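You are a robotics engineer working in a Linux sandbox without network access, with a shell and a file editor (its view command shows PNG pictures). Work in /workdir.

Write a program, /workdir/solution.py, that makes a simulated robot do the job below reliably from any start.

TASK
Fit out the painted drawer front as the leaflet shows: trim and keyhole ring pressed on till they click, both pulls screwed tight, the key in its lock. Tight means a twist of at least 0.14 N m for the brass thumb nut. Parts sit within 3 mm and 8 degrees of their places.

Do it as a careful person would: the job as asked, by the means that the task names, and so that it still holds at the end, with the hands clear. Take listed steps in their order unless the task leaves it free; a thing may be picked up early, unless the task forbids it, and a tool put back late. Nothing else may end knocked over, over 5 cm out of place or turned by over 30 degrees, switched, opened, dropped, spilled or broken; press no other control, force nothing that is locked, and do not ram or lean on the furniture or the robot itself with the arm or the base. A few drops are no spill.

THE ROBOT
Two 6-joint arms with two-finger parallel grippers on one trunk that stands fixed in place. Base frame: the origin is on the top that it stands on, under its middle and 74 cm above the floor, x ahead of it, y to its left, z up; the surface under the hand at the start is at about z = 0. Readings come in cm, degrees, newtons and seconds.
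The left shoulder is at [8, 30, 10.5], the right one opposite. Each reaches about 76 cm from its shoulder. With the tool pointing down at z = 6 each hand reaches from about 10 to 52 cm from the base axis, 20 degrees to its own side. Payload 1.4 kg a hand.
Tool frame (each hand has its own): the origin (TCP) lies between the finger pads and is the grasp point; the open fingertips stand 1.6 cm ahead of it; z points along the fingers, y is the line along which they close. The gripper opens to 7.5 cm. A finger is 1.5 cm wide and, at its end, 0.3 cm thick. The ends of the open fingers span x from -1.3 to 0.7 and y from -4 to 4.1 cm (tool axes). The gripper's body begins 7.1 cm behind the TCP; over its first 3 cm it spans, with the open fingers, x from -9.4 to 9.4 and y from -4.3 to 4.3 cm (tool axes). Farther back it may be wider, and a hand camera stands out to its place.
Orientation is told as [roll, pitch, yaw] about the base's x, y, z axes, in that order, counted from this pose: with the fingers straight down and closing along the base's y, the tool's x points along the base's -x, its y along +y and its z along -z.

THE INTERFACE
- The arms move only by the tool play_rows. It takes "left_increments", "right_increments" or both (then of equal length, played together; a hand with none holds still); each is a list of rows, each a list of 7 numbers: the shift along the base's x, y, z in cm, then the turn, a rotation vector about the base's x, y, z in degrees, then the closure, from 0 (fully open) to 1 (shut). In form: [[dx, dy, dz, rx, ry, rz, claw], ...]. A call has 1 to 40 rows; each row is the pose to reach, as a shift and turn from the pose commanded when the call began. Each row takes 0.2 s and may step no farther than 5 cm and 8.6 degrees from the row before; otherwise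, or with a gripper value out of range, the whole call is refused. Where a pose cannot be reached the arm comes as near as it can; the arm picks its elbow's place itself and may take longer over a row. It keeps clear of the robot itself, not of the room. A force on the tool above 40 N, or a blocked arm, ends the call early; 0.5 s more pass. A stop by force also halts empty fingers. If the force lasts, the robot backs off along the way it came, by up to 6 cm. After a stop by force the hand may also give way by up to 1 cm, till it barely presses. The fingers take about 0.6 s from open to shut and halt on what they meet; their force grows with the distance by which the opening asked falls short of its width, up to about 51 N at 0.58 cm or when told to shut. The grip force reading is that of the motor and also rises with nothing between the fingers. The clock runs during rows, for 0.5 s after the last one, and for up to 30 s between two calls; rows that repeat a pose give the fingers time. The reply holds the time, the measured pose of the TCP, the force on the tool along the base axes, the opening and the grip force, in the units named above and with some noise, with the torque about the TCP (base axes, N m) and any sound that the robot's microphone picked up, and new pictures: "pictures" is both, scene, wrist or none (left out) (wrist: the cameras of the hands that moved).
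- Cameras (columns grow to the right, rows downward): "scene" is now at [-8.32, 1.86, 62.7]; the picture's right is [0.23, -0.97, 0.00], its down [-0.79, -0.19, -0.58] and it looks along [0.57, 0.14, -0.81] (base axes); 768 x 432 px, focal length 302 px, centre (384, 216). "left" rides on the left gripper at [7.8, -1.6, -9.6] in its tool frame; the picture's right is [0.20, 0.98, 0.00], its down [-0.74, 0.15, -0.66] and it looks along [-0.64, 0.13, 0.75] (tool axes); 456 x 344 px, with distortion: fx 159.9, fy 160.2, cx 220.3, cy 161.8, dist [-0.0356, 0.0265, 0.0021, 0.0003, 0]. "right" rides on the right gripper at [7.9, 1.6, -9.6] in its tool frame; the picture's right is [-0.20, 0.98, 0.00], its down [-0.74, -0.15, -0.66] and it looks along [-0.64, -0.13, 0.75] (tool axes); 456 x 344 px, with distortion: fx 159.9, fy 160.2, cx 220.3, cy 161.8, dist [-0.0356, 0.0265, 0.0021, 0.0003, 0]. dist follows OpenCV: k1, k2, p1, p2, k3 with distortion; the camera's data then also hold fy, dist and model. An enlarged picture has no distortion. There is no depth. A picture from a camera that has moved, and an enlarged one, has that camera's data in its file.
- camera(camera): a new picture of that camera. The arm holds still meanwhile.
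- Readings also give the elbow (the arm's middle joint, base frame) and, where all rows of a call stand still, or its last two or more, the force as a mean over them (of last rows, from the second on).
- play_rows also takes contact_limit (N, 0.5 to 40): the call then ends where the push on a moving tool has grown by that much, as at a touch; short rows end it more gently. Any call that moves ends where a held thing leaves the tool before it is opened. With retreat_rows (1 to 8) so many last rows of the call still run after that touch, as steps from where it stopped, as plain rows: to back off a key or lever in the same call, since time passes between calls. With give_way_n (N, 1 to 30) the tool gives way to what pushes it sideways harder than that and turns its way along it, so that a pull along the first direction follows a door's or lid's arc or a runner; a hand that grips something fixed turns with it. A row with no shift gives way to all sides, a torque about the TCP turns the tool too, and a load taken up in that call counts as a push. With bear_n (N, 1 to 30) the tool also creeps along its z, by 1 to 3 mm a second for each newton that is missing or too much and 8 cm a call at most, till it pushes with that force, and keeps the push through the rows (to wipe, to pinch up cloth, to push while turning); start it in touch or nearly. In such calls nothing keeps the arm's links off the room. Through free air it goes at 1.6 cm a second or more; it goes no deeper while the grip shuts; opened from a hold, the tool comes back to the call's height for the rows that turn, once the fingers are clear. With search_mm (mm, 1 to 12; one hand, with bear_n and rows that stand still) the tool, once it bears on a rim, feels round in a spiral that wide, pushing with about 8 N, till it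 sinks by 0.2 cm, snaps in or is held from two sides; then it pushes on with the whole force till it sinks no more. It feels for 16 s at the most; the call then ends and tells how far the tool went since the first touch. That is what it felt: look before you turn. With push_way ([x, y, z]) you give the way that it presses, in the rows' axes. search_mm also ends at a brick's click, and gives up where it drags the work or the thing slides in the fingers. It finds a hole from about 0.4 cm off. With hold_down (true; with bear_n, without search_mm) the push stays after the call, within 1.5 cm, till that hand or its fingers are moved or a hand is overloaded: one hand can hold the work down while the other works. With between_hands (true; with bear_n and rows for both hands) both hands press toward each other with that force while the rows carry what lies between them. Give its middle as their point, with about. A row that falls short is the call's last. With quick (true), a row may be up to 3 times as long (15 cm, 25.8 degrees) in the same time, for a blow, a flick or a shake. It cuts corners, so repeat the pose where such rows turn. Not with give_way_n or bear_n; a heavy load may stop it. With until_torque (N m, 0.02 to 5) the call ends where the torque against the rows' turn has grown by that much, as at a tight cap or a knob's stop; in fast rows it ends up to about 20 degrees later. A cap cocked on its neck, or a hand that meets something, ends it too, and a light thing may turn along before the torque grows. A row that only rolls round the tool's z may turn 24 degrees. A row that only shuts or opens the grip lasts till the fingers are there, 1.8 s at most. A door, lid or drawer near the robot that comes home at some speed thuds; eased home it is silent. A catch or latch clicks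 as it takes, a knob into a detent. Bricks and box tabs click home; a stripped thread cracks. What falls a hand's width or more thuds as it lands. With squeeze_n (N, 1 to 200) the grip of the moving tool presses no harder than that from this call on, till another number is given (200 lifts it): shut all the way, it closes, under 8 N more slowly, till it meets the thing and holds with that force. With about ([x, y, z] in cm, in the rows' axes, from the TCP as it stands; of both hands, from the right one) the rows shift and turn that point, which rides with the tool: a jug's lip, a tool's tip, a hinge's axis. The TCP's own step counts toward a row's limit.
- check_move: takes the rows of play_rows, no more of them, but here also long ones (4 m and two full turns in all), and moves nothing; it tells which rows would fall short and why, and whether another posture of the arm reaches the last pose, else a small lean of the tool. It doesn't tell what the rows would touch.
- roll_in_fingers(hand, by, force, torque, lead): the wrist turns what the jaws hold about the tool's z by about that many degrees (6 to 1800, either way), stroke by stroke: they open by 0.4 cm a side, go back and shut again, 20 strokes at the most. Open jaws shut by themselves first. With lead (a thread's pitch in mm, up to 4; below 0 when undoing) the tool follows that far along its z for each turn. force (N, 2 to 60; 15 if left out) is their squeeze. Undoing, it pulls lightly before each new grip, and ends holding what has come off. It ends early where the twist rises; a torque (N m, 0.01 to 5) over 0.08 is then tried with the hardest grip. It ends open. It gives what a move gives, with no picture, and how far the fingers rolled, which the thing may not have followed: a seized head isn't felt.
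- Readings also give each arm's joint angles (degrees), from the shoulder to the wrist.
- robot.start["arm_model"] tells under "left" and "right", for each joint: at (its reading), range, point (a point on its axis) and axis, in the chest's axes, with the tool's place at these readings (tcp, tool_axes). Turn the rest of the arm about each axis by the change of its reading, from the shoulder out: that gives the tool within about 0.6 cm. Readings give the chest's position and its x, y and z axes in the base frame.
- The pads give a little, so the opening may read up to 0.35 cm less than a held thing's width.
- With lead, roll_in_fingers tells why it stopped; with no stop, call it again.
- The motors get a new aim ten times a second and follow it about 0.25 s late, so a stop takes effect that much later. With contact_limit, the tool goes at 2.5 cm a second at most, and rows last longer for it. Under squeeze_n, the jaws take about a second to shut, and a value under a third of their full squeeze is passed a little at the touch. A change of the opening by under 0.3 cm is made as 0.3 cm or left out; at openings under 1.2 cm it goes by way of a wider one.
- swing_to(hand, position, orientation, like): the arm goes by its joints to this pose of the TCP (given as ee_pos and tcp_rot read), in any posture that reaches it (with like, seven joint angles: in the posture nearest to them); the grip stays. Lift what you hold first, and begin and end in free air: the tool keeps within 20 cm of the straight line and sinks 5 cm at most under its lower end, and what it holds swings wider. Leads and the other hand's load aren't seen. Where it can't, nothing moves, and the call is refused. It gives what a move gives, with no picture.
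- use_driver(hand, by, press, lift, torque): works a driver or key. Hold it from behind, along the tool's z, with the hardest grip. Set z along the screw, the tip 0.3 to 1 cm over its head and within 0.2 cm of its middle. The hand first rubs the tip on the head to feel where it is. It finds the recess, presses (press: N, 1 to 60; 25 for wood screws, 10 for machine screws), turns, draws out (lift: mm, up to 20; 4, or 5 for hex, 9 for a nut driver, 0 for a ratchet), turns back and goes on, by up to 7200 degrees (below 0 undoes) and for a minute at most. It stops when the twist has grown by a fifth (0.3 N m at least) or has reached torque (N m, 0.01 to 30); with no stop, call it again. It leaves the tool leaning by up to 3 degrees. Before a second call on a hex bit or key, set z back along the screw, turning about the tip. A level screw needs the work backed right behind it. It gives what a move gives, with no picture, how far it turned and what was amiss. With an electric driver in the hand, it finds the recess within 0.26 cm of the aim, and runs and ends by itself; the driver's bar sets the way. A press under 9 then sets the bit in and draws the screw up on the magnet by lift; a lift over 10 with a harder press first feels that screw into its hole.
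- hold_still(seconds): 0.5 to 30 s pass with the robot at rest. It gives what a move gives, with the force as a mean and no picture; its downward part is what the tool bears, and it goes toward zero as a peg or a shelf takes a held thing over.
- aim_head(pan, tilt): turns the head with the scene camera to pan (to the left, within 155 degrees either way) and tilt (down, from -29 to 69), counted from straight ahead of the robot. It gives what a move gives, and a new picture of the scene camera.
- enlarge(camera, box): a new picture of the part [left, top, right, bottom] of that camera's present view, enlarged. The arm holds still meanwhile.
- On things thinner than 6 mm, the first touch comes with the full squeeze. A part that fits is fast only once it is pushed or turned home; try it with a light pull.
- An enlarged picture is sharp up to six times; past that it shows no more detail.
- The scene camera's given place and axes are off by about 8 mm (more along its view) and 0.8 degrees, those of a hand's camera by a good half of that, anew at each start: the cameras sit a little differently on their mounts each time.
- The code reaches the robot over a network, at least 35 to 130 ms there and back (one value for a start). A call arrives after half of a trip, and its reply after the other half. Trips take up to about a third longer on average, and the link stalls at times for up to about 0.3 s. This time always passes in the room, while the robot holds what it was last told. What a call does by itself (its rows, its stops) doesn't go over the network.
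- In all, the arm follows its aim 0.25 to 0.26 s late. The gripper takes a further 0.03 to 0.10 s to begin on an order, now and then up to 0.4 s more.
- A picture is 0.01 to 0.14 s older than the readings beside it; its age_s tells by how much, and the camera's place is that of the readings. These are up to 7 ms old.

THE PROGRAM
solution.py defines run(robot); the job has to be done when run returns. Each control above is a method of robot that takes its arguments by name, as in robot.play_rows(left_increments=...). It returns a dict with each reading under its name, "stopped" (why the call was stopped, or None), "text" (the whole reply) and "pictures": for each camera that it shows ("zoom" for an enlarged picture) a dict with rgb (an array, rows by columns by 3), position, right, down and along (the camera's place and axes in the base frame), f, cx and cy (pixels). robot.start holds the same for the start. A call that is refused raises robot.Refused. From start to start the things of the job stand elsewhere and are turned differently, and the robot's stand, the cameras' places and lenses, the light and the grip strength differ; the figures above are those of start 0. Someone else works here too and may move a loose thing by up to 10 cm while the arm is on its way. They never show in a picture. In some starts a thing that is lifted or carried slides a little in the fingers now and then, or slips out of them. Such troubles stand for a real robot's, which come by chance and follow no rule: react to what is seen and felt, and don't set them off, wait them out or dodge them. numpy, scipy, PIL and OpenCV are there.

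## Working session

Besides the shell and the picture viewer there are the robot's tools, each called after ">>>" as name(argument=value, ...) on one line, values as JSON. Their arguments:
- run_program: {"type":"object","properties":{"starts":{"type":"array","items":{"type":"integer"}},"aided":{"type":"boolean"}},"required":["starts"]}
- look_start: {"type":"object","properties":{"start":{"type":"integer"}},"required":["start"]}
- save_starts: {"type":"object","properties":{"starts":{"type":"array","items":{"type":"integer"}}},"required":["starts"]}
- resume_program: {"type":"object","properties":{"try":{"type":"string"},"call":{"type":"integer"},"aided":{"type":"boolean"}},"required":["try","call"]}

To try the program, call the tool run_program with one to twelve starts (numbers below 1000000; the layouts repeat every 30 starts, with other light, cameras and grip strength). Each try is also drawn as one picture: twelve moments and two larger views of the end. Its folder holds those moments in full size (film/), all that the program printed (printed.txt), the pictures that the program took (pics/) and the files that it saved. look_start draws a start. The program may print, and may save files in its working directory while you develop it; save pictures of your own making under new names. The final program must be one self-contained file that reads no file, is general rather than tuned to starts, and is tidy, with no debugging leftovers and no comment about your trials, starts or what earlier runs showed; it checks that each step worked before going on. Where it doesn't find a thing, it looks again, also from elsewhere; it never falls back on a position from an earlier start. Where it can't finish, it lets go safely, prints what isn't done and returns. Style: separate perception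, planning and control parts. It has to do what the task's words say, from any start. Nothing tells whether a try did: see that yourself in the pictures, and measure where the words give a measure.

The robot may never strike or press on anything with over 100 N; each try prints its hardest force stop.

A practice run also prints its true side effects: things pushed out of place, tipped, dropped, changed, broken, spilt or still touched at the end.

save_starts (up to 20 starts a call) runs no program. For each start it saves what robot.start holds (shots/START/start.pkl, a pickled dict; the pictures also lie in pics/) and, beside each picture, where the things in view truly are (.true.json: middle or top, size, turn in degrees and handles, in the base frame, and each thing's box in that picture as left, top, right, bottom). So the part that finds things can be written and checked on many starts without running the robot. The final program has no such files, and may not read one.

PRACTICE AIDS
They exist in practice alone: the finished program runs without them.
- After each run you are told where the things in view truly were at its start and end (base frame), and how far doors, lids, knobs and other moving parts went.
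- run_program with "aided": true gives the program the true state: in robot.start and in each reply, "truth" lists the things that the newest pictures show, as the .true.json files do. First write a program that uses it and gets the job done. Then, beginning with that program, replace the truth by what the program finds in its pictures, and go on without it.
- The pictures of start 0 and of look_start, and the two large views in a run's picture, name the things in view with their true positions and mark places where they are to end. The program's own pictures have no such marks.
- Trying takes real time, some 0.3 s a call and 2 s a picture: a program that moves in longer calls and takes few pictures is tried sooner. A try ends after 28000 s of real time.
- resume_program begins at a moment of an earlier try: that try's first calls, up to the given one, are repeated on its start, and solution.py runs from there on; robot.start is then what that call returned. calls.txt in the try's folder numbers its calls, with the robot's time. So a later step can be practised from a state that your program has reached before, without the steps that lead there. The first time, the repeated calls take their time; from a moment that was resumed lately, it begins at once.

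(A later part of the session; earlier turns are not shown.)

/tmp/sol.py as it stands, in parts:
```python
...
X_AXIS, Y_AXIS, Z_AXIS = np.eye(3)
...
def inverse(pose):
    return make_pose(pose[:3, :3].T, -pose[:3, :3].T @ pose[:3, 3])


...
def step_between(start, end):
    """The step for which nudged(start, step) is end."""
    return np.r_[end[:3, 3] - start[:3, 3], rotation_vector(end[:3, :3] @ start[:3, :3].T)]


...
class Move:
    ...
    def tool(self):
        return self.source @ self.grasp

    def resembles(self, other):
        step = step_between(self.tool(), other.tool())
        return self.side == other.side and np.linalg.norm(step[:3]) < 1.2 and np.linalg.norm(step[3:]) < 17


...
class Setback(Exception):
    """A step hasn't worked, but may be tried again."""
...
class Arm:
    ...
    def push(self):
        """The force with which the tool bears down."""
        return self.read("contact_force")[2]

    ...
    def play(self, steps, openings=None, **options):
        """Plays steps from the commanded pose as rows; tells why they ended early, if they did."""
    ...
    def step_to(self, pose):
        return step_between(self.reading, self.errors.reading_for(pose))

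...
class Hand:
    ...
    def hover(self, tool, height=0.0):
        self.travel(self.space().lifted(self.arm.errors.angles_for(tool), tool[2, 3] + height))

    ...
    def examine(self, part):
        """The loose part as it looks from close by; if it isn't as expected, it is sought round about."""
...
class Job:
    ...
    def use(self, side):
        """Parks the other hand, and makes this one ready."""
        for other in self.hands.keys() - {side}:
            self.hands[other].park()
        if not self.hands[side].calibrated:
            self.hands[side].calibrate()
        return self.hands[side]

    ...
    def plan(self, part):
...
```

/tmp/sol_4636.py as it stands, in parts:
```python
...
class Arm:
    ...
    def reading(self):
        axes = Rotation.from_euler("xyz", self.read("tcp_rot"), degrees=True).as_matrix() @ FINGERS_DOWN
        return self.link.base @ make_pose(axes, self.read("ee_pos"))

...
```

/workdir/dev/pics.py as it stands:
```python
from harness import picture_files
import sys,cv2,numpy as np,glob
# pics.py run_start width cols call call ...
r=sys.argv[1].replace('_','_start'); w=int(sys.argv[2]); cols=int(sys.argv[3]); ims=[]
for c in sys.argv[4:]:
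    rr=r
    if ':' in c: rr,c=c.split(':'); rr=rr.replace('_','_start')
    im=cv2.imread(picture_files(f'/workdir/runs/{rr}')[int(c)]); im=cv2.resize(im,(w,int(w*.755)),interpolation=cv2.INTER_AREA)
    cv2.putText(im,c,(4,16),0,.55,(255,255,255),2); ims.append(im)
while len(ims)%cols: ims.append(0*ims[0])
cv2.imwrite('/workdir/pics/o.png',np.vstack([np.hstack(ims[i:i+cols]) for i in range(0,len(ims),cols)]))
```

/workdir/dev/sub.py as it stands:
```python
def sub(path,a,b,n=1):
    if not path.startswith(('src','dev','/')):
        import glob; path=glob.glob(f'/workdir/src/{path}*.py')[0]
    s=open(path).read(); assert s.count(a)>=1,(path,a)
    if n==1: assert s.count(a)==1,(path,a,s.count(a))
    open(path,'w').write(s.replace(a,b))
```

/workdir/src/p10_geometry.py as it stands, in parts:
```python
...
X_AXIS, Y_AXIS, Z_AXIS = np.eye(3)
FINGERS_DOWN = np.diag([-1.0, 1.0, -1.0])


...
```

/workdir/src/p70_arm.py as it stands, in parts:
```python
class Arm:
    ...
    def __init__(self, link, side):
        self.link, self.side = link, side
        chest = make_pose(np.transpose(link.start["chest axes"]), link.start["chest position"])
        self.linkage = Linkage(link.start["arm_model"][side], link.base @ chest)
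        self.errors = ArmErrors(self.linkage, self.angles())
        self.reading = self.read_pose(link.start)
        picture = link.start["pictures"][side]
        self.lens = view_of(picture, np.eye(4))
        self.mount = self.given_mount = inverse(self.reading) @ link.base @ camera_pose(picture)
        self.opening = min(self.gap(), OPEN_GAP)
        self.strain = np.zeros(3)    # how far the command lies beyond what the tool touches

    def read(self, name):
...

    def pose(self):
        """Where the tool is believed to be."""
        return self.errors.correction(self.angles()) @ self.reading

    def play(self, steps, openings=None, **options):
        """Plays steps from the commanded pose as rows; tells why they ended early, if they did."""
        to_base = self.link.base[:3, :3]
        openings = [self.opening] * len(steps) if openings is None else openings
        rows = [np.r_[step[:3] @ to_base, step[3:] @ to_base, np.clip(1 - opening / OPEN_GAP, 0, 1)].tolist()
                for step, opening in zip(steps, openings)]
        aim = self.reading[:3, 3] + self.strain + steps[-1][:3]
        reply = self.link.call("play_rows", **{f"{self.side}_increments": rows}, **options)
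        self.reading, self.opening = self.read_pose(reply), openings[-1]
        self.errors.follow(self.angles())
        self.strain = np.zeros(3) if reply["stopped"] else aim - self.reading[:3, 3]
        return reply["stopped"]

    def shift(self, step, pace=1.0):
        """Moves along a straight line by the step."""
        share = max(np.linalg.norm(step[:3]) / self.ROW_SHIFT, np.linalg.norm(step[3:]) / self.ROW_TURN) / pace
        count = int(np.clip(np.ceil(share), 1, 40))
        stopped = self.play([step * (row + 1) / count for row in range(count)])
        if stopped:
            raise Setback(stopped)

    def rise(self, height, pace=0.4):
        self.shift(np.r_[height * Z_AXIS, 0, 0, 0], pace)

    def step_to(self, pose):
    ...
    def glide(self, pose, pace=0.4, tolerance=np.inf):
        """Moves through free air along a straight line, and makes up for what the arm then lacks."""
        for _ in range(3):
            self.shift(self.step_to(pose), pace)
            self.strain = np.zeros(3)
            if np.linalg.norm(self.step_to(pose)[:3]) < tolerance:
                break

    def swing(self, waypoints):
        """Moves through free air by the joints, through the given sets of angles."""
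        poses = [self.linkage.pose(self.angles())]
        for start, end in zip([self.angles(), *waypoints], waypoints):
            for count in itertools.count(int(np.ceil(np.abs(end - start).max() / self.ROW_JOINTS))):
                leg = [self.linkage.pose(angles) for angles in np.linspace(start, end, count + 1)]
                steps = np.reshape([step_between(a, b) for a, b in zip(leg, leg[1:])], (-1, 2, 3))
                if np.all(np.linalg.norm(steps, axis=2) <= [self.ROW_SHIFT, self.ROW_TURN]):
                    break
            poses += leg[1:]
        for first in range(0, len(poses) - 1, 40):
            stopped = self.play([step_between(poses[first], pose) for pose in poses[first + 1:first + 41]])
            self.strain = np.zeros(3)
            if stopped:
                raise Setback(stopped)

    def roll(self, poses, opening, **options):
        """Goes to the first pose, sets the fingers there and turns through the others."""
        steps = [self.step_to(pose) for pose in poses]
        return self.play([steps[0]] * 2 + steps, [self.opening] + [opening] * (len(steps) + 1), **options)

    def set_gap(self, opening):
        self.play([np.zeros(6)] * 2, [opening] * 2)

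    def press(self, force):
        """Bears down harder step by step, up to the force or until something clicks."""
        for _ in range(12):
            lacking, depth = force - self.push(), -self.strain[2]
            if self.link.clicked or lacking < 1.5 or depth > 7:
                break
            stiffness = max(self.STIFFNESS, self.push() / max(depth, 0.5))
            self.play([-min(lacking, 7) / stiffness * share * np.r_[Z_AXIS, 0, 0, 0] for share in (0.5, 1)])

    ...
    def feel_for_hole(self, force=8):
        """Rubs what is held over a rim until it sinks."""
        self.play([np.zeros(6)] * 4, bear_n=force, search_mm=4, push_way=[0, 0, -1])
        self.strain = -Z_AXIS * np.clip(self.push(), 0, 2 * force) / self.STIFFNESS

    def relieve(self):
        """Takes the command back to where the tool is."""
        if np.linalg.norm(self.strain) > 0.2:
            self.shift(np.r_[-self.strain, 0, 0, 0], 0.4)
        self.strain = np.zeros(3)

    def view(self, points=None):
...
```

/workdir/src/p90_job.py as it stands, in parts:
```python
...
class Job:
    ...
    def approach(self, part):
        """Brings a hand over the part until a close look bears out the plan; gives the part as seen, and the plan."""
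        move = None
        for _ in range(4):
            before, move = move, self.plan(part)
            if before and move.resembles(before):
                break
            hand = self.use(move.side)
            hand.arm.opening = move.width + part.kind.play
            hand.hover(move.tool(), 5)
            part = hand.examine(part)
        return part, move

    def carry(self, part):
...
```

```bash
cd /workdir; cat src/p80*.py; cat dev/harness.py
```

```text
# ======================================================================================
# Control: taking, placing and fastening parts, watched by the hand's camera
# ======================================================================================

class Hand:
    PRESSES = {"click": 31, "insert": 22, "lay": 0}
    FINGERTIP_PRESS = 34

    def __init__(self, arm, bench, others):
        self.arm, self.bench, self.others = arm, bench, others
        self.parked = self.calibrated = self.located = False
        self.held = None     # the part in the fingers
        self.grip = None     # its pose in the tool's frame
        self.width = None
        self.source = None   # where it was taken from

    def space(self, without=()):
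        return Workspace(self.arm.errors, self.others, self.bench.relief(without), self.bench.clutter)

    def held_pose(self):
        return self.arm.pose() @ self.grip

    def tool_for(self, pose, height=0.0):
        """Where the tool is when the part that it holds is that high above the pose."""
        return raised(pose, height) @ inverse(self.grip)

    # ---- moving about

    def travel(self, angles):
        if np.isnan(angles).any():
            raise Setback("a place is out of reach")
        load = both_fingers(max(self.arm.opening, self.arm.gap()))
        if self.held:
            load = np.vstack([load, apply(self.grip, self.held.kind.shape.skin)])
        self.parked = False
        self.arm.swing(self.space().route(self.arm.angles(), angles, load))

    def hover(self, tool, height=0.0):
        self.travel(self.space().lifted(self.arm.errors.angles_for(tool), tool[2, 3] + height))

    def park(self):
        if not self.parked:
            self.travel(PARKED)
            self.parked = True

    # ---- looking

    def look(self, points=None):
        """Takes a wide picture and a close one of the points, and finds the tool's pose by them."""
        views = [self.arm.view()]
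        if points is not None:
            distances = np.linalg.norm((points - self.arm.pose()[:3, 3])[:, :2], axis=1)
            views.append(self.arm.view(points[distances < max(7, distances.min() + 3)]))
        carried = [(self.held.kind.shape, self.held_pose())] if self.held else []
        self.located = self.arm.locate(views, self.bench.scenery(), [*carried, self.arm.gripper()])
        return views

    def calibrate(self):
        """Finds where the camera sits, with the fingers over the bright board."""
        side = np.sign(self.arm.linkage.points[0, 1])
        for x, y in ((3, 14), (3, 6), (0, 18)):
            self.arm.opening = OPEN_GAP
            self.hover(self.space().vantage(np.array([(x, side * y, 0)]), (0, 0, 9), (0, 20, -20))[1])
            self.calibrated = self.arm.calibrate(self.bench.scenery()) or self.calibrated
            self.look()
            if self.calibrated and self.located:
                return
        raise Setback(f"the {self.arm.side} hand's camera doesn't make out the fingers and the board")

    def search(self, doubted=()):
        survey(self.bench, self.arm.detailed_view(), [self.arm.gripper()], doubted)

    def measure(self, part):
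        """The part as a close picture shows it, and that picture."""
        view = self.look(part.outline())[-1]
        finder = Finder(view, self.bench.scenery([part]), self.bench.relief([part]), [self.arm.gripper()])
        return finder.refitted(part), view

    def examine(self, part):
        """The loose part as it looks from close by; if it isn't as expected, it is sought round about."""
        seen, view = self.measure(part)
        too_long = part.kind.shape.radius > 10
        if seen.quality > (0.55 if too_long else SURE_QUALITY):
            part.pose, part.quality = seen.pose, seen.quality
            return part
        known, found = list(self.bench.parts), []
        if not too_long:
            survey(self.bench, view, [self.arm.gripper()], [part])
            found = [other for other in self.bench.loose(part.kind) if other not in known]
            if all(other.quality < 0.5 for other in found):
                self.search(found)
                found = [other for other in self.bench.loose(part.kind) if other not in known]
        if not found:
            self.bench.refute(part)
            raise Setback(f"the {part.kind.name} isn't where it was seen")
        return max(found, key=lambda other: other.quality)

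    def watch(self, goal=None):
        """Measures anew where the tool is and how the part sits in it."""
        if not self.grips():
            raise Setback(f"the {self.held.kind.name} has left the fingers")
        shape = self.held.kind.shape
        views = self.look(np.vstack([apply(pose, shape.skin) for pose in (self.held_pose(), goal) if pose is not None]))
        tool, pose = self.arm.pose(), self.held_pose()
        slides = spread(np.array([0.3, 0.1, 0.3]), np.array([1.5, 5, 1.5]), tool[:3, :3], apply(tool, PAD) - pose[:3, 3])
        fit = fit_shape(views, shape, pose, slides, 0.5 * views[-1].scale(apply(tool, PAD)),
                        [(self.bench.scenery(), np.eye(4))], [self.arm.gripper()], enough=0.6, tries=5)
        if fit.match > 0.45:
            self.grip = inverse(tool) @ fit.pose

    # ---- taking and leaving

    def grips(self):
        return 0.6 * self.width < self.arm.gap() < self.width + 0.4

    def take(self, part, move):
        arm, grasp = self.arm, inverse(part.pose) @ move.tool()
        arm.opening = move.width + part.kind.play
        arm.glide(raised(move.tool(), 1.8))
        seen, _ = self.measure(part)
        if seen.quality < LEAST_QUALITY:
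            raise Setback(f"the {part.kind.name} has moved")
        if seen.quality > 0.8 * part.quality:
            part.pose = seen.pose
        if np.linalg.norm(arm.step_to(part.pose @ grasp)[:2]) > 0.3:
            arm.glide(raised(part.pose @ grasp, 1.8))
        arm.glide(part.pose @ grasp, 0.2, 0.15)
        arm.set_gap(0)
        self.width = move.width
        if not self.grips():
            part.quality *= 0.8
            raise Setback(f"the fingers have missed the {part.kind.name}")
        self.bench.parts.remove(part)
        self.held, self.source, self.grip = part, part.pose, inverse(arm.pose()) @ part.pose
        arm.rise(3.5)
        self.watch()

    def let_go(self, pose):
        """Opens the fingers; the part is then taken to lie loose in this pose."""
        part = self.held
        self.arm.relieve()
        self.arm.set_gap(self.width + LEAVING_PLAY)
        part.pose, part.quality, self.held = pose, 1.0, None
        self.bench.parts.append(part)
        return part

    def put_down(self, goal):
        kind = self.held.kind
        self.hover(self.tool_for(goal), 3)
        self.watch(goal)
        self.arm.glide(self.tool_for(goal, 0.5), 0.3, 0.2)
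        self.arm.shift(self.arm.step_to(self.tool_for(goal)), 0.1)
        if 1 < tilt_of(goal) <= kind.rights + 1:
            lowest = apply(goal, kind.shape.points)[:, 2].min()
            goal = make_pose(turn_onto(goal[:3, 2], Z_AXIS) @ goal[:3, :3], (*goal[:2, 3], lowest - 0.1))
        self.let_go(goal)
        self.arm.rise(3.5)

    def back_off(self):
        """Frees the hand after a setback: what it holds goes back where it came from. Tells where a part has fallen."""
        self.arm.relieve()
        source, self.source = self.source, None
        if self.held and source is not None and self.arm.gap() > 0.6 * self.width:
            self.arm.rise(2.5)
            self.width = self.arm.gap()
            return self.put_down(source)
        fallen, self.held = self.held and self.arm.pose()[:3, 3], None
        self.arm.set_gap(min(self.arm.gap() + 1, OPEN_GAP))
        self.arm.rise(max(0, min(4, 8 - self.arm.pose()[2, 3])))
        return fallen

    # ---- fitting

    def hole_offsets(self, goal):
        holes = at_height(self.held.kind.holes, 0)
        return apply(self.held_pose(), holes) - apply(goal, holes)

    def align(self, goal):
        """Holds the part's holes just above their pegs, studs or barrel."""
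        for tolerance in (0.07, 0.07, 0.08, 0.09, 0.1, 0.12, 0.14, 0.2):
            self.arm.glide(self.tool_for(goal, self.held.kind.entry + 0.35), 0.3)
            self.watch(goal)
            if self.located and np.linalg.norm(self.hole_offsets(goal)[:, :2], axis=1).max() < tolerance:
                return
        raise Setback(f"the {self.held.kind.name} can't be lined up with its place")

    def sink(self, goal, depth):
        self.arm.shift(self.arm.step_to(self.tool_for(goal, self.held.kind.entry - depth)), 0.08)

    def engaged(self, goal):
        if not self.arm.link.clicked:
            self.watch(goal)
        return self.arm.link.clicked or self.hole_offsets(goal)[:, 2].max() < self.held.kind.entry - 0.35

    def engage(self, goal):
        """Brings the part's holes onto their pegs, studs or barrel."""
        for _ in range(3):
            self.align(goal)
            self.sink(goal, 0.6)
            self.arm.wriggle(0.6 if self.held.kind.fixing == "click" else 0.3)
            if self.engaged(goal):
                return
            self.arm.feel_for_hole()
            if self.engaged(goal):
                return
            self.arm.relieve()
        raise Setback(f"the {self.held.kind.name} doesn't go on")

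    def lies_at(self, part, goal):
        seen, _ = self.measure(part)
        step = step_between(goal, seen.pose)
        turn = np.linalg.norm(step[3:5] if part.kind.spins > 1 else step[3:])
        if seen.quality > LEAST_QUALITY:
            part.pose = seen.pose
        return seen.quality > LEAST_QUALITY and np.linalg.norm(step[:3]) < 0.35 and turn < 7

    def press_with_fingertips(self, part, tool):
        """Presses on the top of a part that lies on its pegs, coming as the tool came with it."""
        top = part.outline()[:, 2].max()
        self.arm.opening = 0.58 * self.width
        self.arm.glide(raised(tool, top + 0.5 - apply(tool, FINGER_SAMPLES)[:, 2].min()), 0.3, 0.12)
        self.arm.press(self.FINGERTIP_PRESS)
        self.arm.relieve()
        self.arm.rise(2.5)

    def fit(self, goal):
        """Puts the part on, presses it home if it needs that, and checks that it sits there."""
        arm, kind = self.arm, self.held.kind
        arm.link.clicked = False
        self.hover(self.tool_for(goal), kind.entry + 2)
        self.watch(goal)
        self.engage(goal)
        if kind.fixing != "click":
            arm.rise(min(0, kind.drop - self.hole_offsets(goal)[:, 2].mean() - arm.strain[2]), 0.1)
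        arm.press(self.PRESSES[kind.fixing])
        tool = self.tool_for(goal)
        part = self.let_go(goal)
        arm.rise(3.5)
        in_place = self.lies_at(part, goal)
        if kind.fixing == "click" and not arm.link.clicked and np.linalg.norm(step_between(goal, part.pose)[:2]) < 0.5:
            self.press_with_fingertips(part, tool)
            in_place = self.lies_at(part, goal)
        if not (arm.link.clicked if kind.fixing == "click" else in_place):
            raise Setback(f"the {kind.name} doesn't sit in its place")
        return part


class NutTurner:
    """Screws the nut that a hand holds onto a stud, stroke by stroke, and tightens it."""
    RETURN_GAP, SQUEEZE = 3.4, 0.15
    TWIST = 0.19

    def __init__(self, hand, seat):
        self.hand, self.arm, self.seat, self.centre = hand, hand.arm, seat, seat[:3, 3]
        self.nut, self.width = hand.held, hand.arm.gap()
        self.start, self.span = hand.space().stroke(self.tool_at(NUT.entry), self.centre)

    def tool_at(self, height, axes=FINGERS_DOWN):
        """The tool round a nut that is that high above its seat, clear of the plate's boss."""
        return make_pose(axes, self.centre + Z_AXIS * (max(height + 0.3, 0.45) + 0.4) - axes @ PAD)

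    def arc(self, tool, first, last, stride):
        """The tool's poses from one clockwise turn about the stud to another."""
        turns = np.linspace(first, last, int(np.ceil(abs(last - first) / stride)) + 1)[:38]
        return [turned_about(tool, self.centre, -turn) for turn in turns]

    def turn(self):
        """How far the tool has come from the start of the stroke."""
        return (yaw_of(self.start) - yaw_of(self.arm.pose()) + 40) % 360 - 40

    def caught(self):
        """Tries by a light pull whether the thread has taken."""
        self.arm.relieve()
        before = self.arm.reading[2, 3]
        self.arm.rise(0.8, 0.1)
        held_back = self.arm.reading[2, 3] - before < 0.4
        self.arm.relieve()
        return held_back

    def set_on(self):
        hand, arm = self.hand, self.arm
        for _ in range(3):
            tool, span = hand.space().stroke(hand.tool_for(self.seat, NUT.entry), self.centre)
            goal = raised(tool @ hand.grip, -NUT.entry)
            hand.hover(tool, 2)
            hand.watch(goal)
            hand.align(goal)
            hand.sink(goal, 0.55)
            stopped = arm.roll(self.arc(arm.pose(), 0, span, 8), 0)
            if stopped:
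                raise Setback(stopped)
            if self.caught():
                hand.let_go(raised(self.seat, NUT.drop))
                return
            arm.rise(1.5)
        raise Setback("the thumb nut doesn't take its thread")

    def height(self):
        """How high the nut still stands above its seat."""
        views = self.hand.look(self.nut.outline())
        fit = fit_shape(views, NUT.shape, self.nut.pose, spread(np.array([0.03, 0.03, 0.2]), 0.3), 14,
                        [(self.hand.bench.scenery([self.nut]), np.eye(4))], [self.arm.gripper()], enough=0.6, tries=4)
        if fit.match < 0.35:
            raise Setback("the thumb nut has come off its stud")
        height = fit.pose[2, 3] - self.centre[2]
        self.nut.pose = raised(self.seat, height)
        return height

    def tighten(self, tool):
        """Turns slowly with the full grip; tells whether the nut has become tight."""
        for _ in range(int(np.ceil(self.span / 110))):
            if self.arm.roll(self.arc(tool, self.turn(), self.span, 3), 0, until_torque=self.TWIST):
                return True
        return False

    def run(self):
        self.set_on()
        heights = [NUT.drop]
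        for _ in range(40):
            tool = self.tool_at(heights[-1], self.start[:3, :3])
            self.arm.roll(self.arc(tool, self.turn(), 0, 24), self.RETURN_GAP, quick=True)
            heights.append(self.height())
            tool = self.tool_at(heights[-1], self.start[:3, :3])
            stalled = len(heights) > 3 and heights[-3] - heights[-1] < 0.03
            if heights[-1] > 0.04 and not stalled:
                self.arm.roll(self.arc(tool, 0, self.span, 18), self.width - self.SQUEEZE, quick=True)
            elif self.tighten(tool):
                break
        else:
            raise Setback("the thumb nut doesn't get tight")
        self.arm.set_gap(self.RETURN_GAP)
        self.arm.rise(3.5)
        if self.height() > 0.3:
            raise Setback("the thumb nut has jammed on its way down")
        return self.nut
"""Tracing, checkpoints and replay for development runs. install(globals(), ...) wraps the program."""
import pickle, time, sys, io, os, traceback, resource, functools, glob
import numpy as np, cv2
np.set_printoptions(precision=2,suppress=True,linewidth=200)
class Rec:
    def __init__(s,robot,n=0):
        s.r=robot; s.start=robot.start; s.Refused=robot.Refused; s.n=n; s.f=open('log.pkl','wb'); s.t=robot.start.get('t',0); s.deadline=1e99
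        pickle.dump((0,'start',{},robot.start),s.f)
    def __getattr__(s,name):
        f=getattr(s.r,name)
        def g(**k):
            t=time.time(); s.n+=1
            if t>s.deadline: raise Done
            try: o=f(**k)
            except s.Refused as e:
                pickle.dump((s.n,name,k,{'refused':str(e)}),s.f); raise
            c={a:b for a,b in o.items() if a!='text'}; c['_wall']=time.time()-t
            c['pictures']={a:{x:y for x,y in b.items() if x!='rgb'} for a,b in o.get('pictures',{}).items()}
            pickle.dump((s.n,name,k,c),s.f); s.f.flush(); s.t=o.get('t',s.t)
            return o
        return g
def read_log(folder):
    out=[]
    with open(folder+'/log.pkl','rb') as f:
        while True:
            try: out.append(pickle.load(f))
            except Exception: return out
@functools.lru_cache(None)
def picture_files(folder):
    L=read_log(folder); calls=[e[0] for e in L[1:] if e[3].get('pictures')]
    files=sorted((f for f in glob.glob(folder+'/pics/*.png') if not os.path.basename(f).startswith('000')),key=lambda f:int(os.path.basename(f).split('_')[0]))
    return dict(zip(calls[::-1],files[::-1])) if len(files)>len(calls)+3 else dict(zip(calls,files))
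def registry(G):
    R={'KEY_IN_HOLDER':G['KEY_IN_HOLDER']}
    for k in G['LEAFLET_ORDER']:
        R['kind '+k.name]=k
        for i,s in enumerate(k.seats): R[f'seat {k.name} {i}']=s
    for n,v in G.items():
        if isinstance(v,type) and v.__module__==G['Job'].__module__: R['class '+n]=v
    return R
def freeze(G,job,path):
    R={id(v):n for n,v in registry(G).items()}; R[id(job.head.link.robot)]='robot'; R[id(job.bench.made)]='made'
    def enc(o,memo):
        if id(o) in R: return ('ref',R[id(o)])
        if id(o) in memo: return ('old',memo[id(o)])
        if id(type(o)) in R:
            memo[id(o)]=i=len(memo); return ('obj',i,R[id(type(o))],{k:enc(v,memo) for k,v in vars(o).items() if k not in('smooth','widened')})
        if isinstance(o,dict) and 'text' not in o: return ('dict',{k:enc(v,memo) for k,v in o.items()})
        if isinstance(o,list): return ('list',[enc(v,memo) for v in o])
        return ('raw',o)
    pickle.dump(enc(job,{}),open(path,'wb'))
def thaw(G,path,robot):
    R=registry(G); R['robot']=robot; R['made']={}; memo={}
    def dec(e):
        if e[0]=='ref': return R[e[1]]
        if e[0]=='old': return memo[e[1]]
        if e[0]=='obj':
            o=memo[e[1]]=object.__new__(R[e[2]]); o.__dict__.update({k:dec(v) for k,v in e[3].items()})
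            if e[2]=='class Relief': o.widened={}
            return o
        if e[0]=='dict': return {k:dec(v) for k,v in e[1].items()}
        if e[0]=='list': return [dec(v) for v in e[1]]
        return e[1]
    return dec(pickle.load(open(path,'rb')))
def trace(G,rec,out,checkpoints=True):
    t0=time.time(); sb=G['step_between']; last={}
    def say(*a): print(f'{rec.n:4d} {rec.t:6.0f} {time.time()-t0:5.0f}',*a,file=out,flush=True)
    def P(T): return f"{T[:3,3]} y{G['yaw_of'](T):.0f} t{G['tilt_of'](T):.0f}"
    def tool(T): return f"{T[:3,3]} y{G['yaw_of'](T@G['make_pose'](G['FINGERS_DOWN'])):.0f} l{180-G['tilt_of'](T):.0f}"
    def part(p): return f'{p.kind.name} {P(p.pose)} q{p.quality:.2f}'
    def wrap(cls,name,after=None,before=None):
        owner=G[cls] if cls else None; f=getattr(owner,name) if cls else G[name]
        @functools.wraps(f)
        def g(*a,**k):
            b=before(*a,**k) if before else None
            r=f(*a,**k)
            if after: after(r,b,*a,**k)
            return r
        setattr(owner,name,g) if cls else G.__setitem__(name,g)
    def F(arm): return f"F{np.array(arm.read('contact_force'))} M{np.array(arm.read('moment'))} gap{arm.gap()} g{arm.read('grasp_force')} s{arm.strain}"
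    wrap(None,'fit_shape',lambda r,b,*a,**k: last.update(fit=r))
    wrap('Head','find_kit',lambda r,b,s: say('kit',P(r),'m%.2f'%last['fit'].match))
    wrap('Head','overview',lambda r,b,*a: say('overview m%.2f'%last['fit'].match,r.size))
    wrap(None,'survey',lambda r,b,bench,*a,**k: say('survey:',*['\n       '+part(p) for p in bench.loose() if p not in b],'\n       lost:',[p.kind.name for p in b if p not in bench.parts],'known',len(bench.loose())),lambda bench,*a,**k: list(bench.parts))
    wrap('Arm','calibrate',lambda r,b,s,*a: say('calibrate',s.side,s.mount[:3,3],'m%.2f'%last['fit'].match))
    wrap('Arm','locate',lambda r,b,s,*a: last.update(loc=f"loc{sb(b,s.pose())} m{last['fit'].match:.2f}"+('' if r else ' LOST')),lambda s,*a: s.pose())
    wrap('Hand','look',lambda r,b,s,points=None: points is None and say('  look',last['loc']))
    wrap('Hand','measure',lambda r,b,s,p: say('  measure',last['loc'],'->',part(r[0]),'d',sb(p.pose,r[0].pose)))
    wrap('Hand','watch',lambda r,b,s,goal=None: say('  watch',last['loc'],'dH',sb(s.arm.pose()@b,s.held_pose()),'m%.2f'%last['fit'].match,*(['err',sb(goal,s.held_pose())] if goal is not None else [])),lambda s,*a: s.grip)
    wrap('Hand','travel',lambda r,b,s,q: say(' travel',s.arm.side,tool(s.arm.pose()),'miss',sb(s.arm.errors.true_pose(q),s.arm.pose())[:3],'%.0fs'%(rec.t-b)),lambda *a: rec.t)
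    wrap('Job','plan',lambda m,b,s,p: say('plan',part(p),m.side,'cost %.1f'%m.cost,'take',tool(m.tool()),'->','seat' if m.seat is not None else 'STOP',P(m.goal),tool(m.goal@m.grasp),'%.1fs'%(time.process_time()-b)),lambda *a: time.process_time())
    wrap('Job','search_near',None,lambda s,p: say('search_near',p))
    wrap('Arm','set_gap',lambda r,b,s,g: say('  set_gap %.2f'%g,tool(s.pose()),F(s)))
    wrap('Arm','feel_for_hole',lambda r,b,s: say('  FEEL',sb(b,s.pose()),F(s),{k:v for k,v in s.link.readings.items() if not k.startswith(('left','right','chest','head','t','pic'))}),lambda s: s.pose())
    wrap('Arm','press',lambda r,b,s,f: say('  press',f,'clicked',s.link.clicked,sb(b,s.pose())[:3],F(s)),lambda s,f: s.pose())
    wrap('Hand','sink',lambda r,b,s,goal,d: say('  sink',sb(goal,s.held_pose()),F(s.arm)))
    wrap('Arm','wriggle',lambda r,b,s,d: say('  wriggle',sb(b,s.pose()),F(s)),lambda s,d: s.pose())
    wrap('Hand','press_with_fingertips',None,lambda *a: say('FINGERTIPS'))
    wrap('Hand','back_off',None,lambda s: say('BACK OFF',s.arm.side,F(s.arm)))
    wrap('Arm','roll',lambda r,b,s,poses,o,**k: say('  roll',len(poses),'%.1f'%o,k,'miss',sb(poses[-1],s.pose()),F(s),r and 'STOPPED '+r[:60]))
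    wrap('NutTurner','caught',lambda r,b,s: say('  caught',r,sb(b,s.arm.pose())[:3],'span',s.span),lambda s: s.arm.pose())
    wrap('NutTurner','height',lambda r,b,s: say('  height %.3f'%r,'m%.2f'%last['fit'].match,last['loc']))
    def heard(r,b,s,control,**k):
        if r.get('heard') or r.get('stopped'): say('   HEARD',r.get('heard'),(r.get('stopped') or '')[:150])
    wrap('Link','call',heard)
    def begin(job,kind):
        say('=====',kind.name,'cpu %.0f rss %.0f'%(time.process_time(),resource.getrusage(0).ru_maxrss/1e3))
        if checkpoints: freeze(G,job,f'job_{rec.n}.pkl')
    wrap('Job','fit_one',None,begin)
    init=G['Setback'].__init__
    def raised(s,*a): init(s,*a); say('SETBACK',*a)
    G['Setback'].__init__=raised
    return say
def install(G,resume=None,steps=None,quiet=True,only=None,wall=None):
    real=G['run']
    def run(robot):
        cv2.setNumThreads(1)
        rec=Rec(robot,resume[1] if resume else 0); out=open('trace.txt','w'); say=trace(G,rec,out); count=[0]
        if quiet: G['print']=lambda *a: (say('PRINT',*a), count.__setitem__(0,count[0]+1) if a[0].startswith('Setback') else print(*a))
        if steps:
            f=G['Job'].fit_one; done=[0]
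            def limited(s,k):
                if done[0]>=steps: raise G['Unfinished']('the trial ends here')
                done[0]+=1; f(s,k)
            G['Job'].fit_one=limited
        t0=time.time()
        if wall:
            rec.deadline=t0+wall+420
            f2=G['Job'].carry
            def timed(s,k):
                if time.time()-t0>wall: raise G['Unfinished']('the trial ends here')
                return f2(s,k)
            G['Job'].carry=timed
        start=int(os.getcwd().split('start')[-1].split('_')[0]) if only else 0
        if only and start in only:
            K=dict(zip('LSRlrgPBNK',G['LEAFLET_ORDER']))
            def some(job):
                left=''
                for c in only[start]:
                    try: job.fit_one(K[c])
                    except G['Unfinished'] as e: say('UNFINISHED',e); left+=c
                job.withdraw(); print('left:',left)
            G['Job'].run=some
        try:
            if resume: thaw(G,f'/workdir/runs/{resume[0]}/job_{resume[1]}.pkl',rec).run()
            else: real(rec)
        except Done: say('CUT OFF'); print('cut off')
        except Exception:
            say(traceback.format_exc()); print(traceback.format_exc()[-500:])
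        print('setbacks',count[0],'t %.0f'%rec.t,'calls',rec.n,'cpu %.0f rss %.0f'%(time.process_time(),resource.getrusage(0).ru_maxrss/1e3))
    G['run']=run
class Done(BaseException): pass
class Replay:
    """Answers the program's calls from a recorded try."""
    class Refused(Exception): pass
    def __init__(s,folder,n=0,until=10**9):
        s.folder=folder; L=read_log(folder); s.start=L[0][3]; s.log={e[0]:e for e in L}; s.n=n; s.t=0; s.until=until
    def __getattr__(s,name):
        def g(**k):
            s.n+=1
            if s.n>s.until or s.n not in s.log: raise Done
            _,n,k0,o=s.log[s.n]
            if n!=name: print('diverged',s.n,n,name); raise Done
            if 'refused' in o: raise s.Refused(o['refused'])
            o=dict(o,text=''); s.t=o.get('t',s.t)
            o['pictures']={c:dict(p,rgb=cv2.imread(picture_files(s.folder)[s.n])[...,::-1].copy()) for c,p in o['pictures'].items()}
            return o
        return g
```

```bash
cd /workdir; cat dev/sub.py; cat dev/tr.sh; cat dev/plan_test.py | head -60; grep -n "^def \|^class " dev/tools.py dev/hd.py dev/pics.py
```

```text
def sub(path,a,b,n=1):
    if not path.startswith(('src','dev','/')):
        import glob; path=glob.glob(f'/workdir/src/{path}*.py')[0]
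    s=open(path).read(); assert s.count(a)>=1,(path,a)
    if n==1: assert s.count(a)==1,(path,a,s.count(a))
    open(path,'w').write(s.replace(a,b))
#!/bin/bash
# tr.sh run_start from to [width]: the trace between two calls
awk -v a=$2 -v b=$3 '$1+0>=a && $1+0<=b && $1 ~ /^[0-9]+$/ && $4!="PRINT"' /workdir/runs/${1/_/_start}/trace.txt | awk '{$2="";$3="";print}' | sed -E 's/\[ /[/g; s/ \]/]/g; s/([^0-9])0\.([0-9])/\1.\2/g; s/-?0\.([] ])/0\1/g; s/stopped in row//; s/  +/ /g' | cut -c1-${4:-170}
import sys; sys.path.insert(0,'/workdir/dev')
from hd import *
NAMES={'long moulding':LONG_MOULDING,'short moulding':SHORT_MOULDING,'corner rosette':ROSETTE,'left carved leaf':LEAVES[0],'right carved leaf':LEAVES[1],'brass back plate':PLATE,'brass bail pull':BAIL,'brass thumb nut':NUT,'drawer key':KEY}
def nominal():
    P=[Part(LONG_MOULDING,flat_pose(x,0,-2)) for x in (14.6,19.4)]
    for s in (1,-1):
        P+=[Part(SHORT_MOULDING,flat_pose(10.8,s*29,-2,90)),Part(ROSETTE,flat_pose(19.3,s*25,-2)),Part(ROSETTE,flat_pose(20.1,s*31.5,-2)),Part(LEAVES[s<0],flat_pose(8.15,s*38.5,-2)),
            Part(PLATE,flat_pose(-7.2,s*34.5,-1.2)),Part(BAIL,flat_pose(1.05,s*33.5,-1.55)),Part(NUT,flat_pose(15.3,s*33.5,-2)),Part(NUT,flat_pose(15.3,s*39,-2))]
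    return P+[Part(RING,flat_pose(20.2,38.45,-2)),Part(KEY,KEY_IN_HOLDER)]
def lay(kind,x,y,z,yaw,tilt):
    ax=rotation(yaw*Z_AXIS)@rotation(tilt*Y_AXIS); return make_pose(ax,(x,y,z-(kind.shape.points@ax[2]).min()))
def spaces_for(kx,ky,bench,without):
    st=pickle.load(open('/workdir/shots/0/start.pkl','rb')); base=make_pose(position=(-kx,-ky,-3.4)); chest=make_pose(position=st['chest position'])
    E={s:ArmErrors(Linkage(st['arm_model'][s],base@chest),PARKED) for s in ('left','right')}
    pole=(apply(base,(0,0,0)),apply(base,(-3,0,60)),3.)
    return {s:Workspace(E[s],[pole]+E[o].linkage.limbs(PARKED),bench.relief(without),bench.clutter) for s,o in (('left','right'),('right','left'))}
def lean(T): return np.degrees(np.arccos(-T[2,2].clip(-1,1)))
def whole(kx,ky,edit=None,only=None):
    b=Bench(); b.parts=nominal()
    if edit: edit(b)
    out=[]
    for kind in LEAFLET_ORDER:
        for part in b.loose(kind):
            if only and kind not in only: part.seat=part.pose=b.free_seats(kind)[0]; continue
            line=f'{kind.name[:6]}'
            for n in range(5):
                t=time.time(); sp=spaces_for(kx,ky,b,[part]); pl=MovePlanner(kind,b.free_seats(kind),sp); m=pl.best(part.pose,{s:x.linkage.pose(PARKED) for s,x in sp.items()})
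                line+=f' {m.side[0]}{m.cost:.0f}({lean(m.tool()):.0f}>{lean(m.goal@m.grasp):.0f})'
                if not np.isfinite(m.cost): line+=' FAIL'; break
                if m.seat is not None: break
                line+=f'@{m.goal[:3,3].round(0).astype(int).tolist()}t{tilt_of(m.goal):.0f} {time.time()-t:.1f}s'
                part.pose=m.goal if tilt_of(m.goal)>80 or kind.spins==1 else flat_pose(*m.goal[:2,3],apply(m.goal,kind.shape.points)[:,2].min()-.1)
            part.seat=part.pose=m.seat if m.seat is not None else b.free_seats(kind)[0]; out.append(line)
    print(kx,ky,' | '.join(out))
if __name__=='__main__':
    for kx,ky in ((29.2,2),(29.2,22),(29.2,-18),(24.2,12),(29.2,12)): whole(kx,ky)
dev/tools.py:8:def rundir(run,start='*'): return glob.glob(f'/workdir/runs/{int(run):03d}_start{start}')[0]
dev/tools.py:9:def load(run,start='*'): return pickle.load(open(rundir(run,start)+'/log.pkl','rb'))
dev/tools.py:10:def cam_pose(p): return make_pose(Rotation.from_matrix(np.array([p['right'],p['down'],p['along']]).T).as_matrix(),p['position'])
dev/tools.py:11:def mkview(p,pose=None):
dev/tools.py:17:def overlay(view,bodies,which=None,scale=2,edges=None):
dev/tools.py:28:def ortho(v,x0,x1,y0,y1,z,res,grid=1.0):
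dev/tools.py:39:def save(im,name='o'): cv2.imwrite(f'/workdir/pics/{name}.png',im[...,::-1])
dev/tools.py:40:def loadW(run,start='*'):
dev/tools.py:45:def dots(v,bodies,which,col=(0,255,0),sp=4.):
dev/hd.py:5:def truth_of(s):
dev/hd.py:12:def mosaic16(s):
```

View /workdir/start0/pics/000_scene.png

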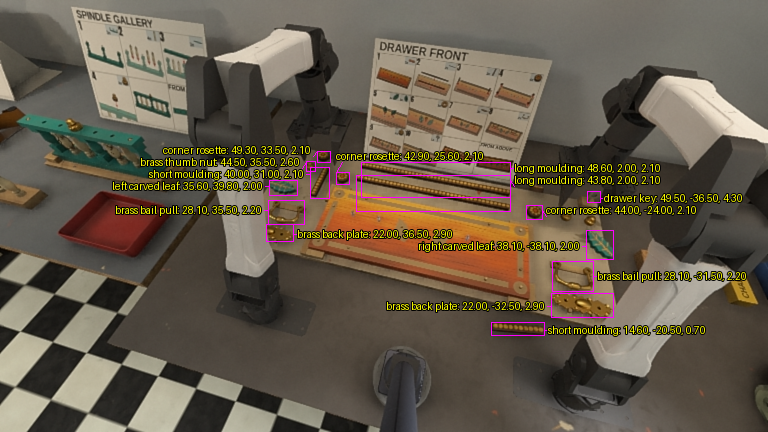

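```bash
cd /workdir; cat > dev/t.py <<'EOF'
import sys; sys.path.insert(0,'/workdir/dev')
from sub import sub
# ---- 1 spin bug
sub('p80','''        arm, grasp = self.arm, inverse(part.pose) @ move.tool()
        arm.opening = move.width + part.kind.play
''','''        arm, grasp = self.arm, move.grasp
        part.pose, arm.opening = move.source, move.width + part.kind.play
''')
sub('p90','''        move = None
        for _ in range(4):
            before, move = move, self.plan(part)
            if before and move.resembles(before):
                break
            hand = self.use(move.side)
            hand.arm.opening = move.width + part.kind.play
            hand.hover(move.tool(), 5)
            part = hand.examine(part)
        return part, move
''','''        move = self.plan(part)
        for looks_left in (3, 2, 1, 0):
            hand = self.use(move.side)
            hand.arm.opening = move.width + part.kind.play
            hand.hover(move.tool(), 5)
            if looks_left:
                part = hand.examine(part)
                before, move = move, self.plan(part)
                if move.resembles(before):
                    break
        return part, move
''')
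# ---- 2 aim
sub('p70','''        self.strain = np.zeros(3)    # how far the command lies beyond what the tool touches
''','''        self.aim = self.reading[:3, 3]    # where the tool would be read if it touched nothing
''')
sub('p70','''    def pose(self):
        """Where the tool is believed to be."""''','''    def strain(self):
        """How far the command lies beyond what the tool touches."""
        return self.aim - self.reading[:3, 3]

    def pose(self):
        """Where the tool is believed to be."""''')
sub('p70','''    def play(self, steps, openings=None, **options):
        """Plays steps from the commanded pose as rows; tells why they ended early, if they did."""''',
'''    def play(self, steps, openings=None, free=False, **options):
        """Plays steps from the commanded pose as rows; `free` says that they end in free air."""''')
sub('p70','''        aim = self.reading[:3, 3] + self.strain + steps[-1][:3]
''','')
sub('p70','''        self.strain = np.zeros(3) if reply["stopped"] else aim - self.reading[:3, 3]
        return reply["stopped"]

    def shift(self, step, pace=1.0):
        """Moves along a straight line by the step."""
        share = max(np.linalg.norm(step[:3]) / self.ROW_SHIFT, np.linalg.norm(step[3:]) / self.ROW_TURN) / pace
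        count = int(np.clip(np.ceil(share), 1, 40))
        stopped = self.play([step * (row + 1) / count for row in range(count)])
        if stopped:
            raise Setback(stopped)

    def rise(self, height, pace=0.4):
        self.shift(np.r_[height * Z_AXIS, 0, 0, 0], pace)
''','''        self.aim = self.reading[:3, 3] if free or reply["stopped"] else self.aim + steps[-1][:3]
        if reply["stopped"] and not self.link.clicked:
            raise Setback(reply["stopped"])

    def line(self, step, pace):
        """The rows that make up a straight step."""
        share = max(np.linalg.norm(step[:3]) / self.ROW_SHIFT, np.linalg.norm(step[3:]) / self.ROW_TURN) / pace
        count = int(np.clip(np.ceil(share), 1, 32))
        return [step * (row + 1) / count for row in range(count)]

    def shift(self, step, pace, free=False):
        self.play(self.line(step, pace), free=free)

    def rise(self, height, pace=0.4, free=True):
        self.shift(height * UPWARD, pace, free)
''')
sub('p70','''            self.shift(self.step_to(pose), pace)
            self.strain = np.zeros(3)
            if np.linalg.norm(self.step_to(pose)[:3]) < tolerance:
                break
''','''            self.shift(self.step_to(pose), pace, free=True)
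            if np.linalg.norm(self.step_to(pose)[:3]) < tolerance:
                break

    def alight(self, pose):
        """Comes down on the pose from above, so that the joints' friction always holds the arm back alike."""
        step = self.step_to(pose)
        self.play(self.line(step + 0.9 * UPWARD, 0.3) + [step + height * UPWARD for height in (0.9, 0.6, 0.3, 0)], free=True)
''')
sub('p70','''            stopped = self.play([step_between(poses[first], pose) for pose in poses[first + 1:first + 41]])
            self.strain = np.zeros(3)
            if stopped:
                raise Setback(stopped)
''','''            self.play([step_between(poses[first], pose) for pose in poses[first + 1:first + 41]], free=True)
''')
sub('p70','''        return self.play([steps[0]] * 2 + steps, [self.opening] + [opening] * (len(steps) + 1), **options)
''','''        self.play([steps[0]] * 2 + steps, [self.opening] + [opening] * (len(steps) + 1), **options)

    def follow(self, poses):
        """Moves the command on as from the first of the poses to the others, wherever the tool has got to."""
        self.play([step_between(poses[0], pose) for pose in poses[1:]])
''')
sub('p70','''force - self.push(), -self.strain[2]''','''force - self.push(), -self.strain()[2]''')
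sub('p70','''self.play([-min(lacking, 7) / stiffness * share * np.r_[Z_AXIS, 0, 0, 0] for share in (0.5, 1)])''',
'''self.play([-min(lacking, 7) / stiffness * share * UPWARD for share in (0.5, 1)])''')
sub('p70','''        self.strain = -Z_AXIS * np.clip(self.push(), 0, 2 * force) / self.STIFFNESS
''','''        self.aim = self.reading[:3, 3] - Z_AXIS * np.clip(self.push(), 0, 2 * force) / self.STIFFNESS
''')
sub('p70','''        if np.linalg.norm(self.strain) > 0.2:
            self.shift(np.r_[-self.strain, 0, 0, 0], 0.4)
        self.strain = np.zeros(3)
''','''        if np.linalg.norm(self.strain()) > 0.2:
            self.shift(np.r_[-self.strain(), 0, 0, 0], 0.4, free=True)
''')
sub('p10','''FINGERS_DOWN = np.diag([-1.0, 1.0, -1.0])
''','''UPWARD = np.r_[Z_AXIS, 0, 0, 0]
FINGERS_DOWN = np.diag([-1.0, 1.0, -1.0])
''')
EOF
python3 dev/t.py; grep -n "stopped" runs/019_start*/trace.txt | sed -E 's/^[^ ]+ +//' | grep -o "HEARD.*" | cut -c1-140 | sed -E 's/[0-9]+/N/g' | sort | uniq -c | sort -rn | head -20
```

```text
      4 HEARD None stopped in row N (right hand): the torque grew by the amount asked; the commanded pose is now the measured one
      2 HEARD None stopped in row N (left hand): the held thing left the tool; the commanded pose is now the measured one
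      2 HEARD None stopped in row N (left hand): the force on the tool passed its limit at N N (the readings are from after the stop); the commande
      1 HEARD None stopped in row N (left hand): the torque grew by the amount asked; the commanded pose is now the measured one
      1 HEARD None stopped in row N (left hand): the arm was blocked (hand on something outside); the commanded pose is now the measured one
      1 HEARD None stopped in row N (left hand): it sank and bears again, or is held from two sides; the commanded pose is now the measured one
```

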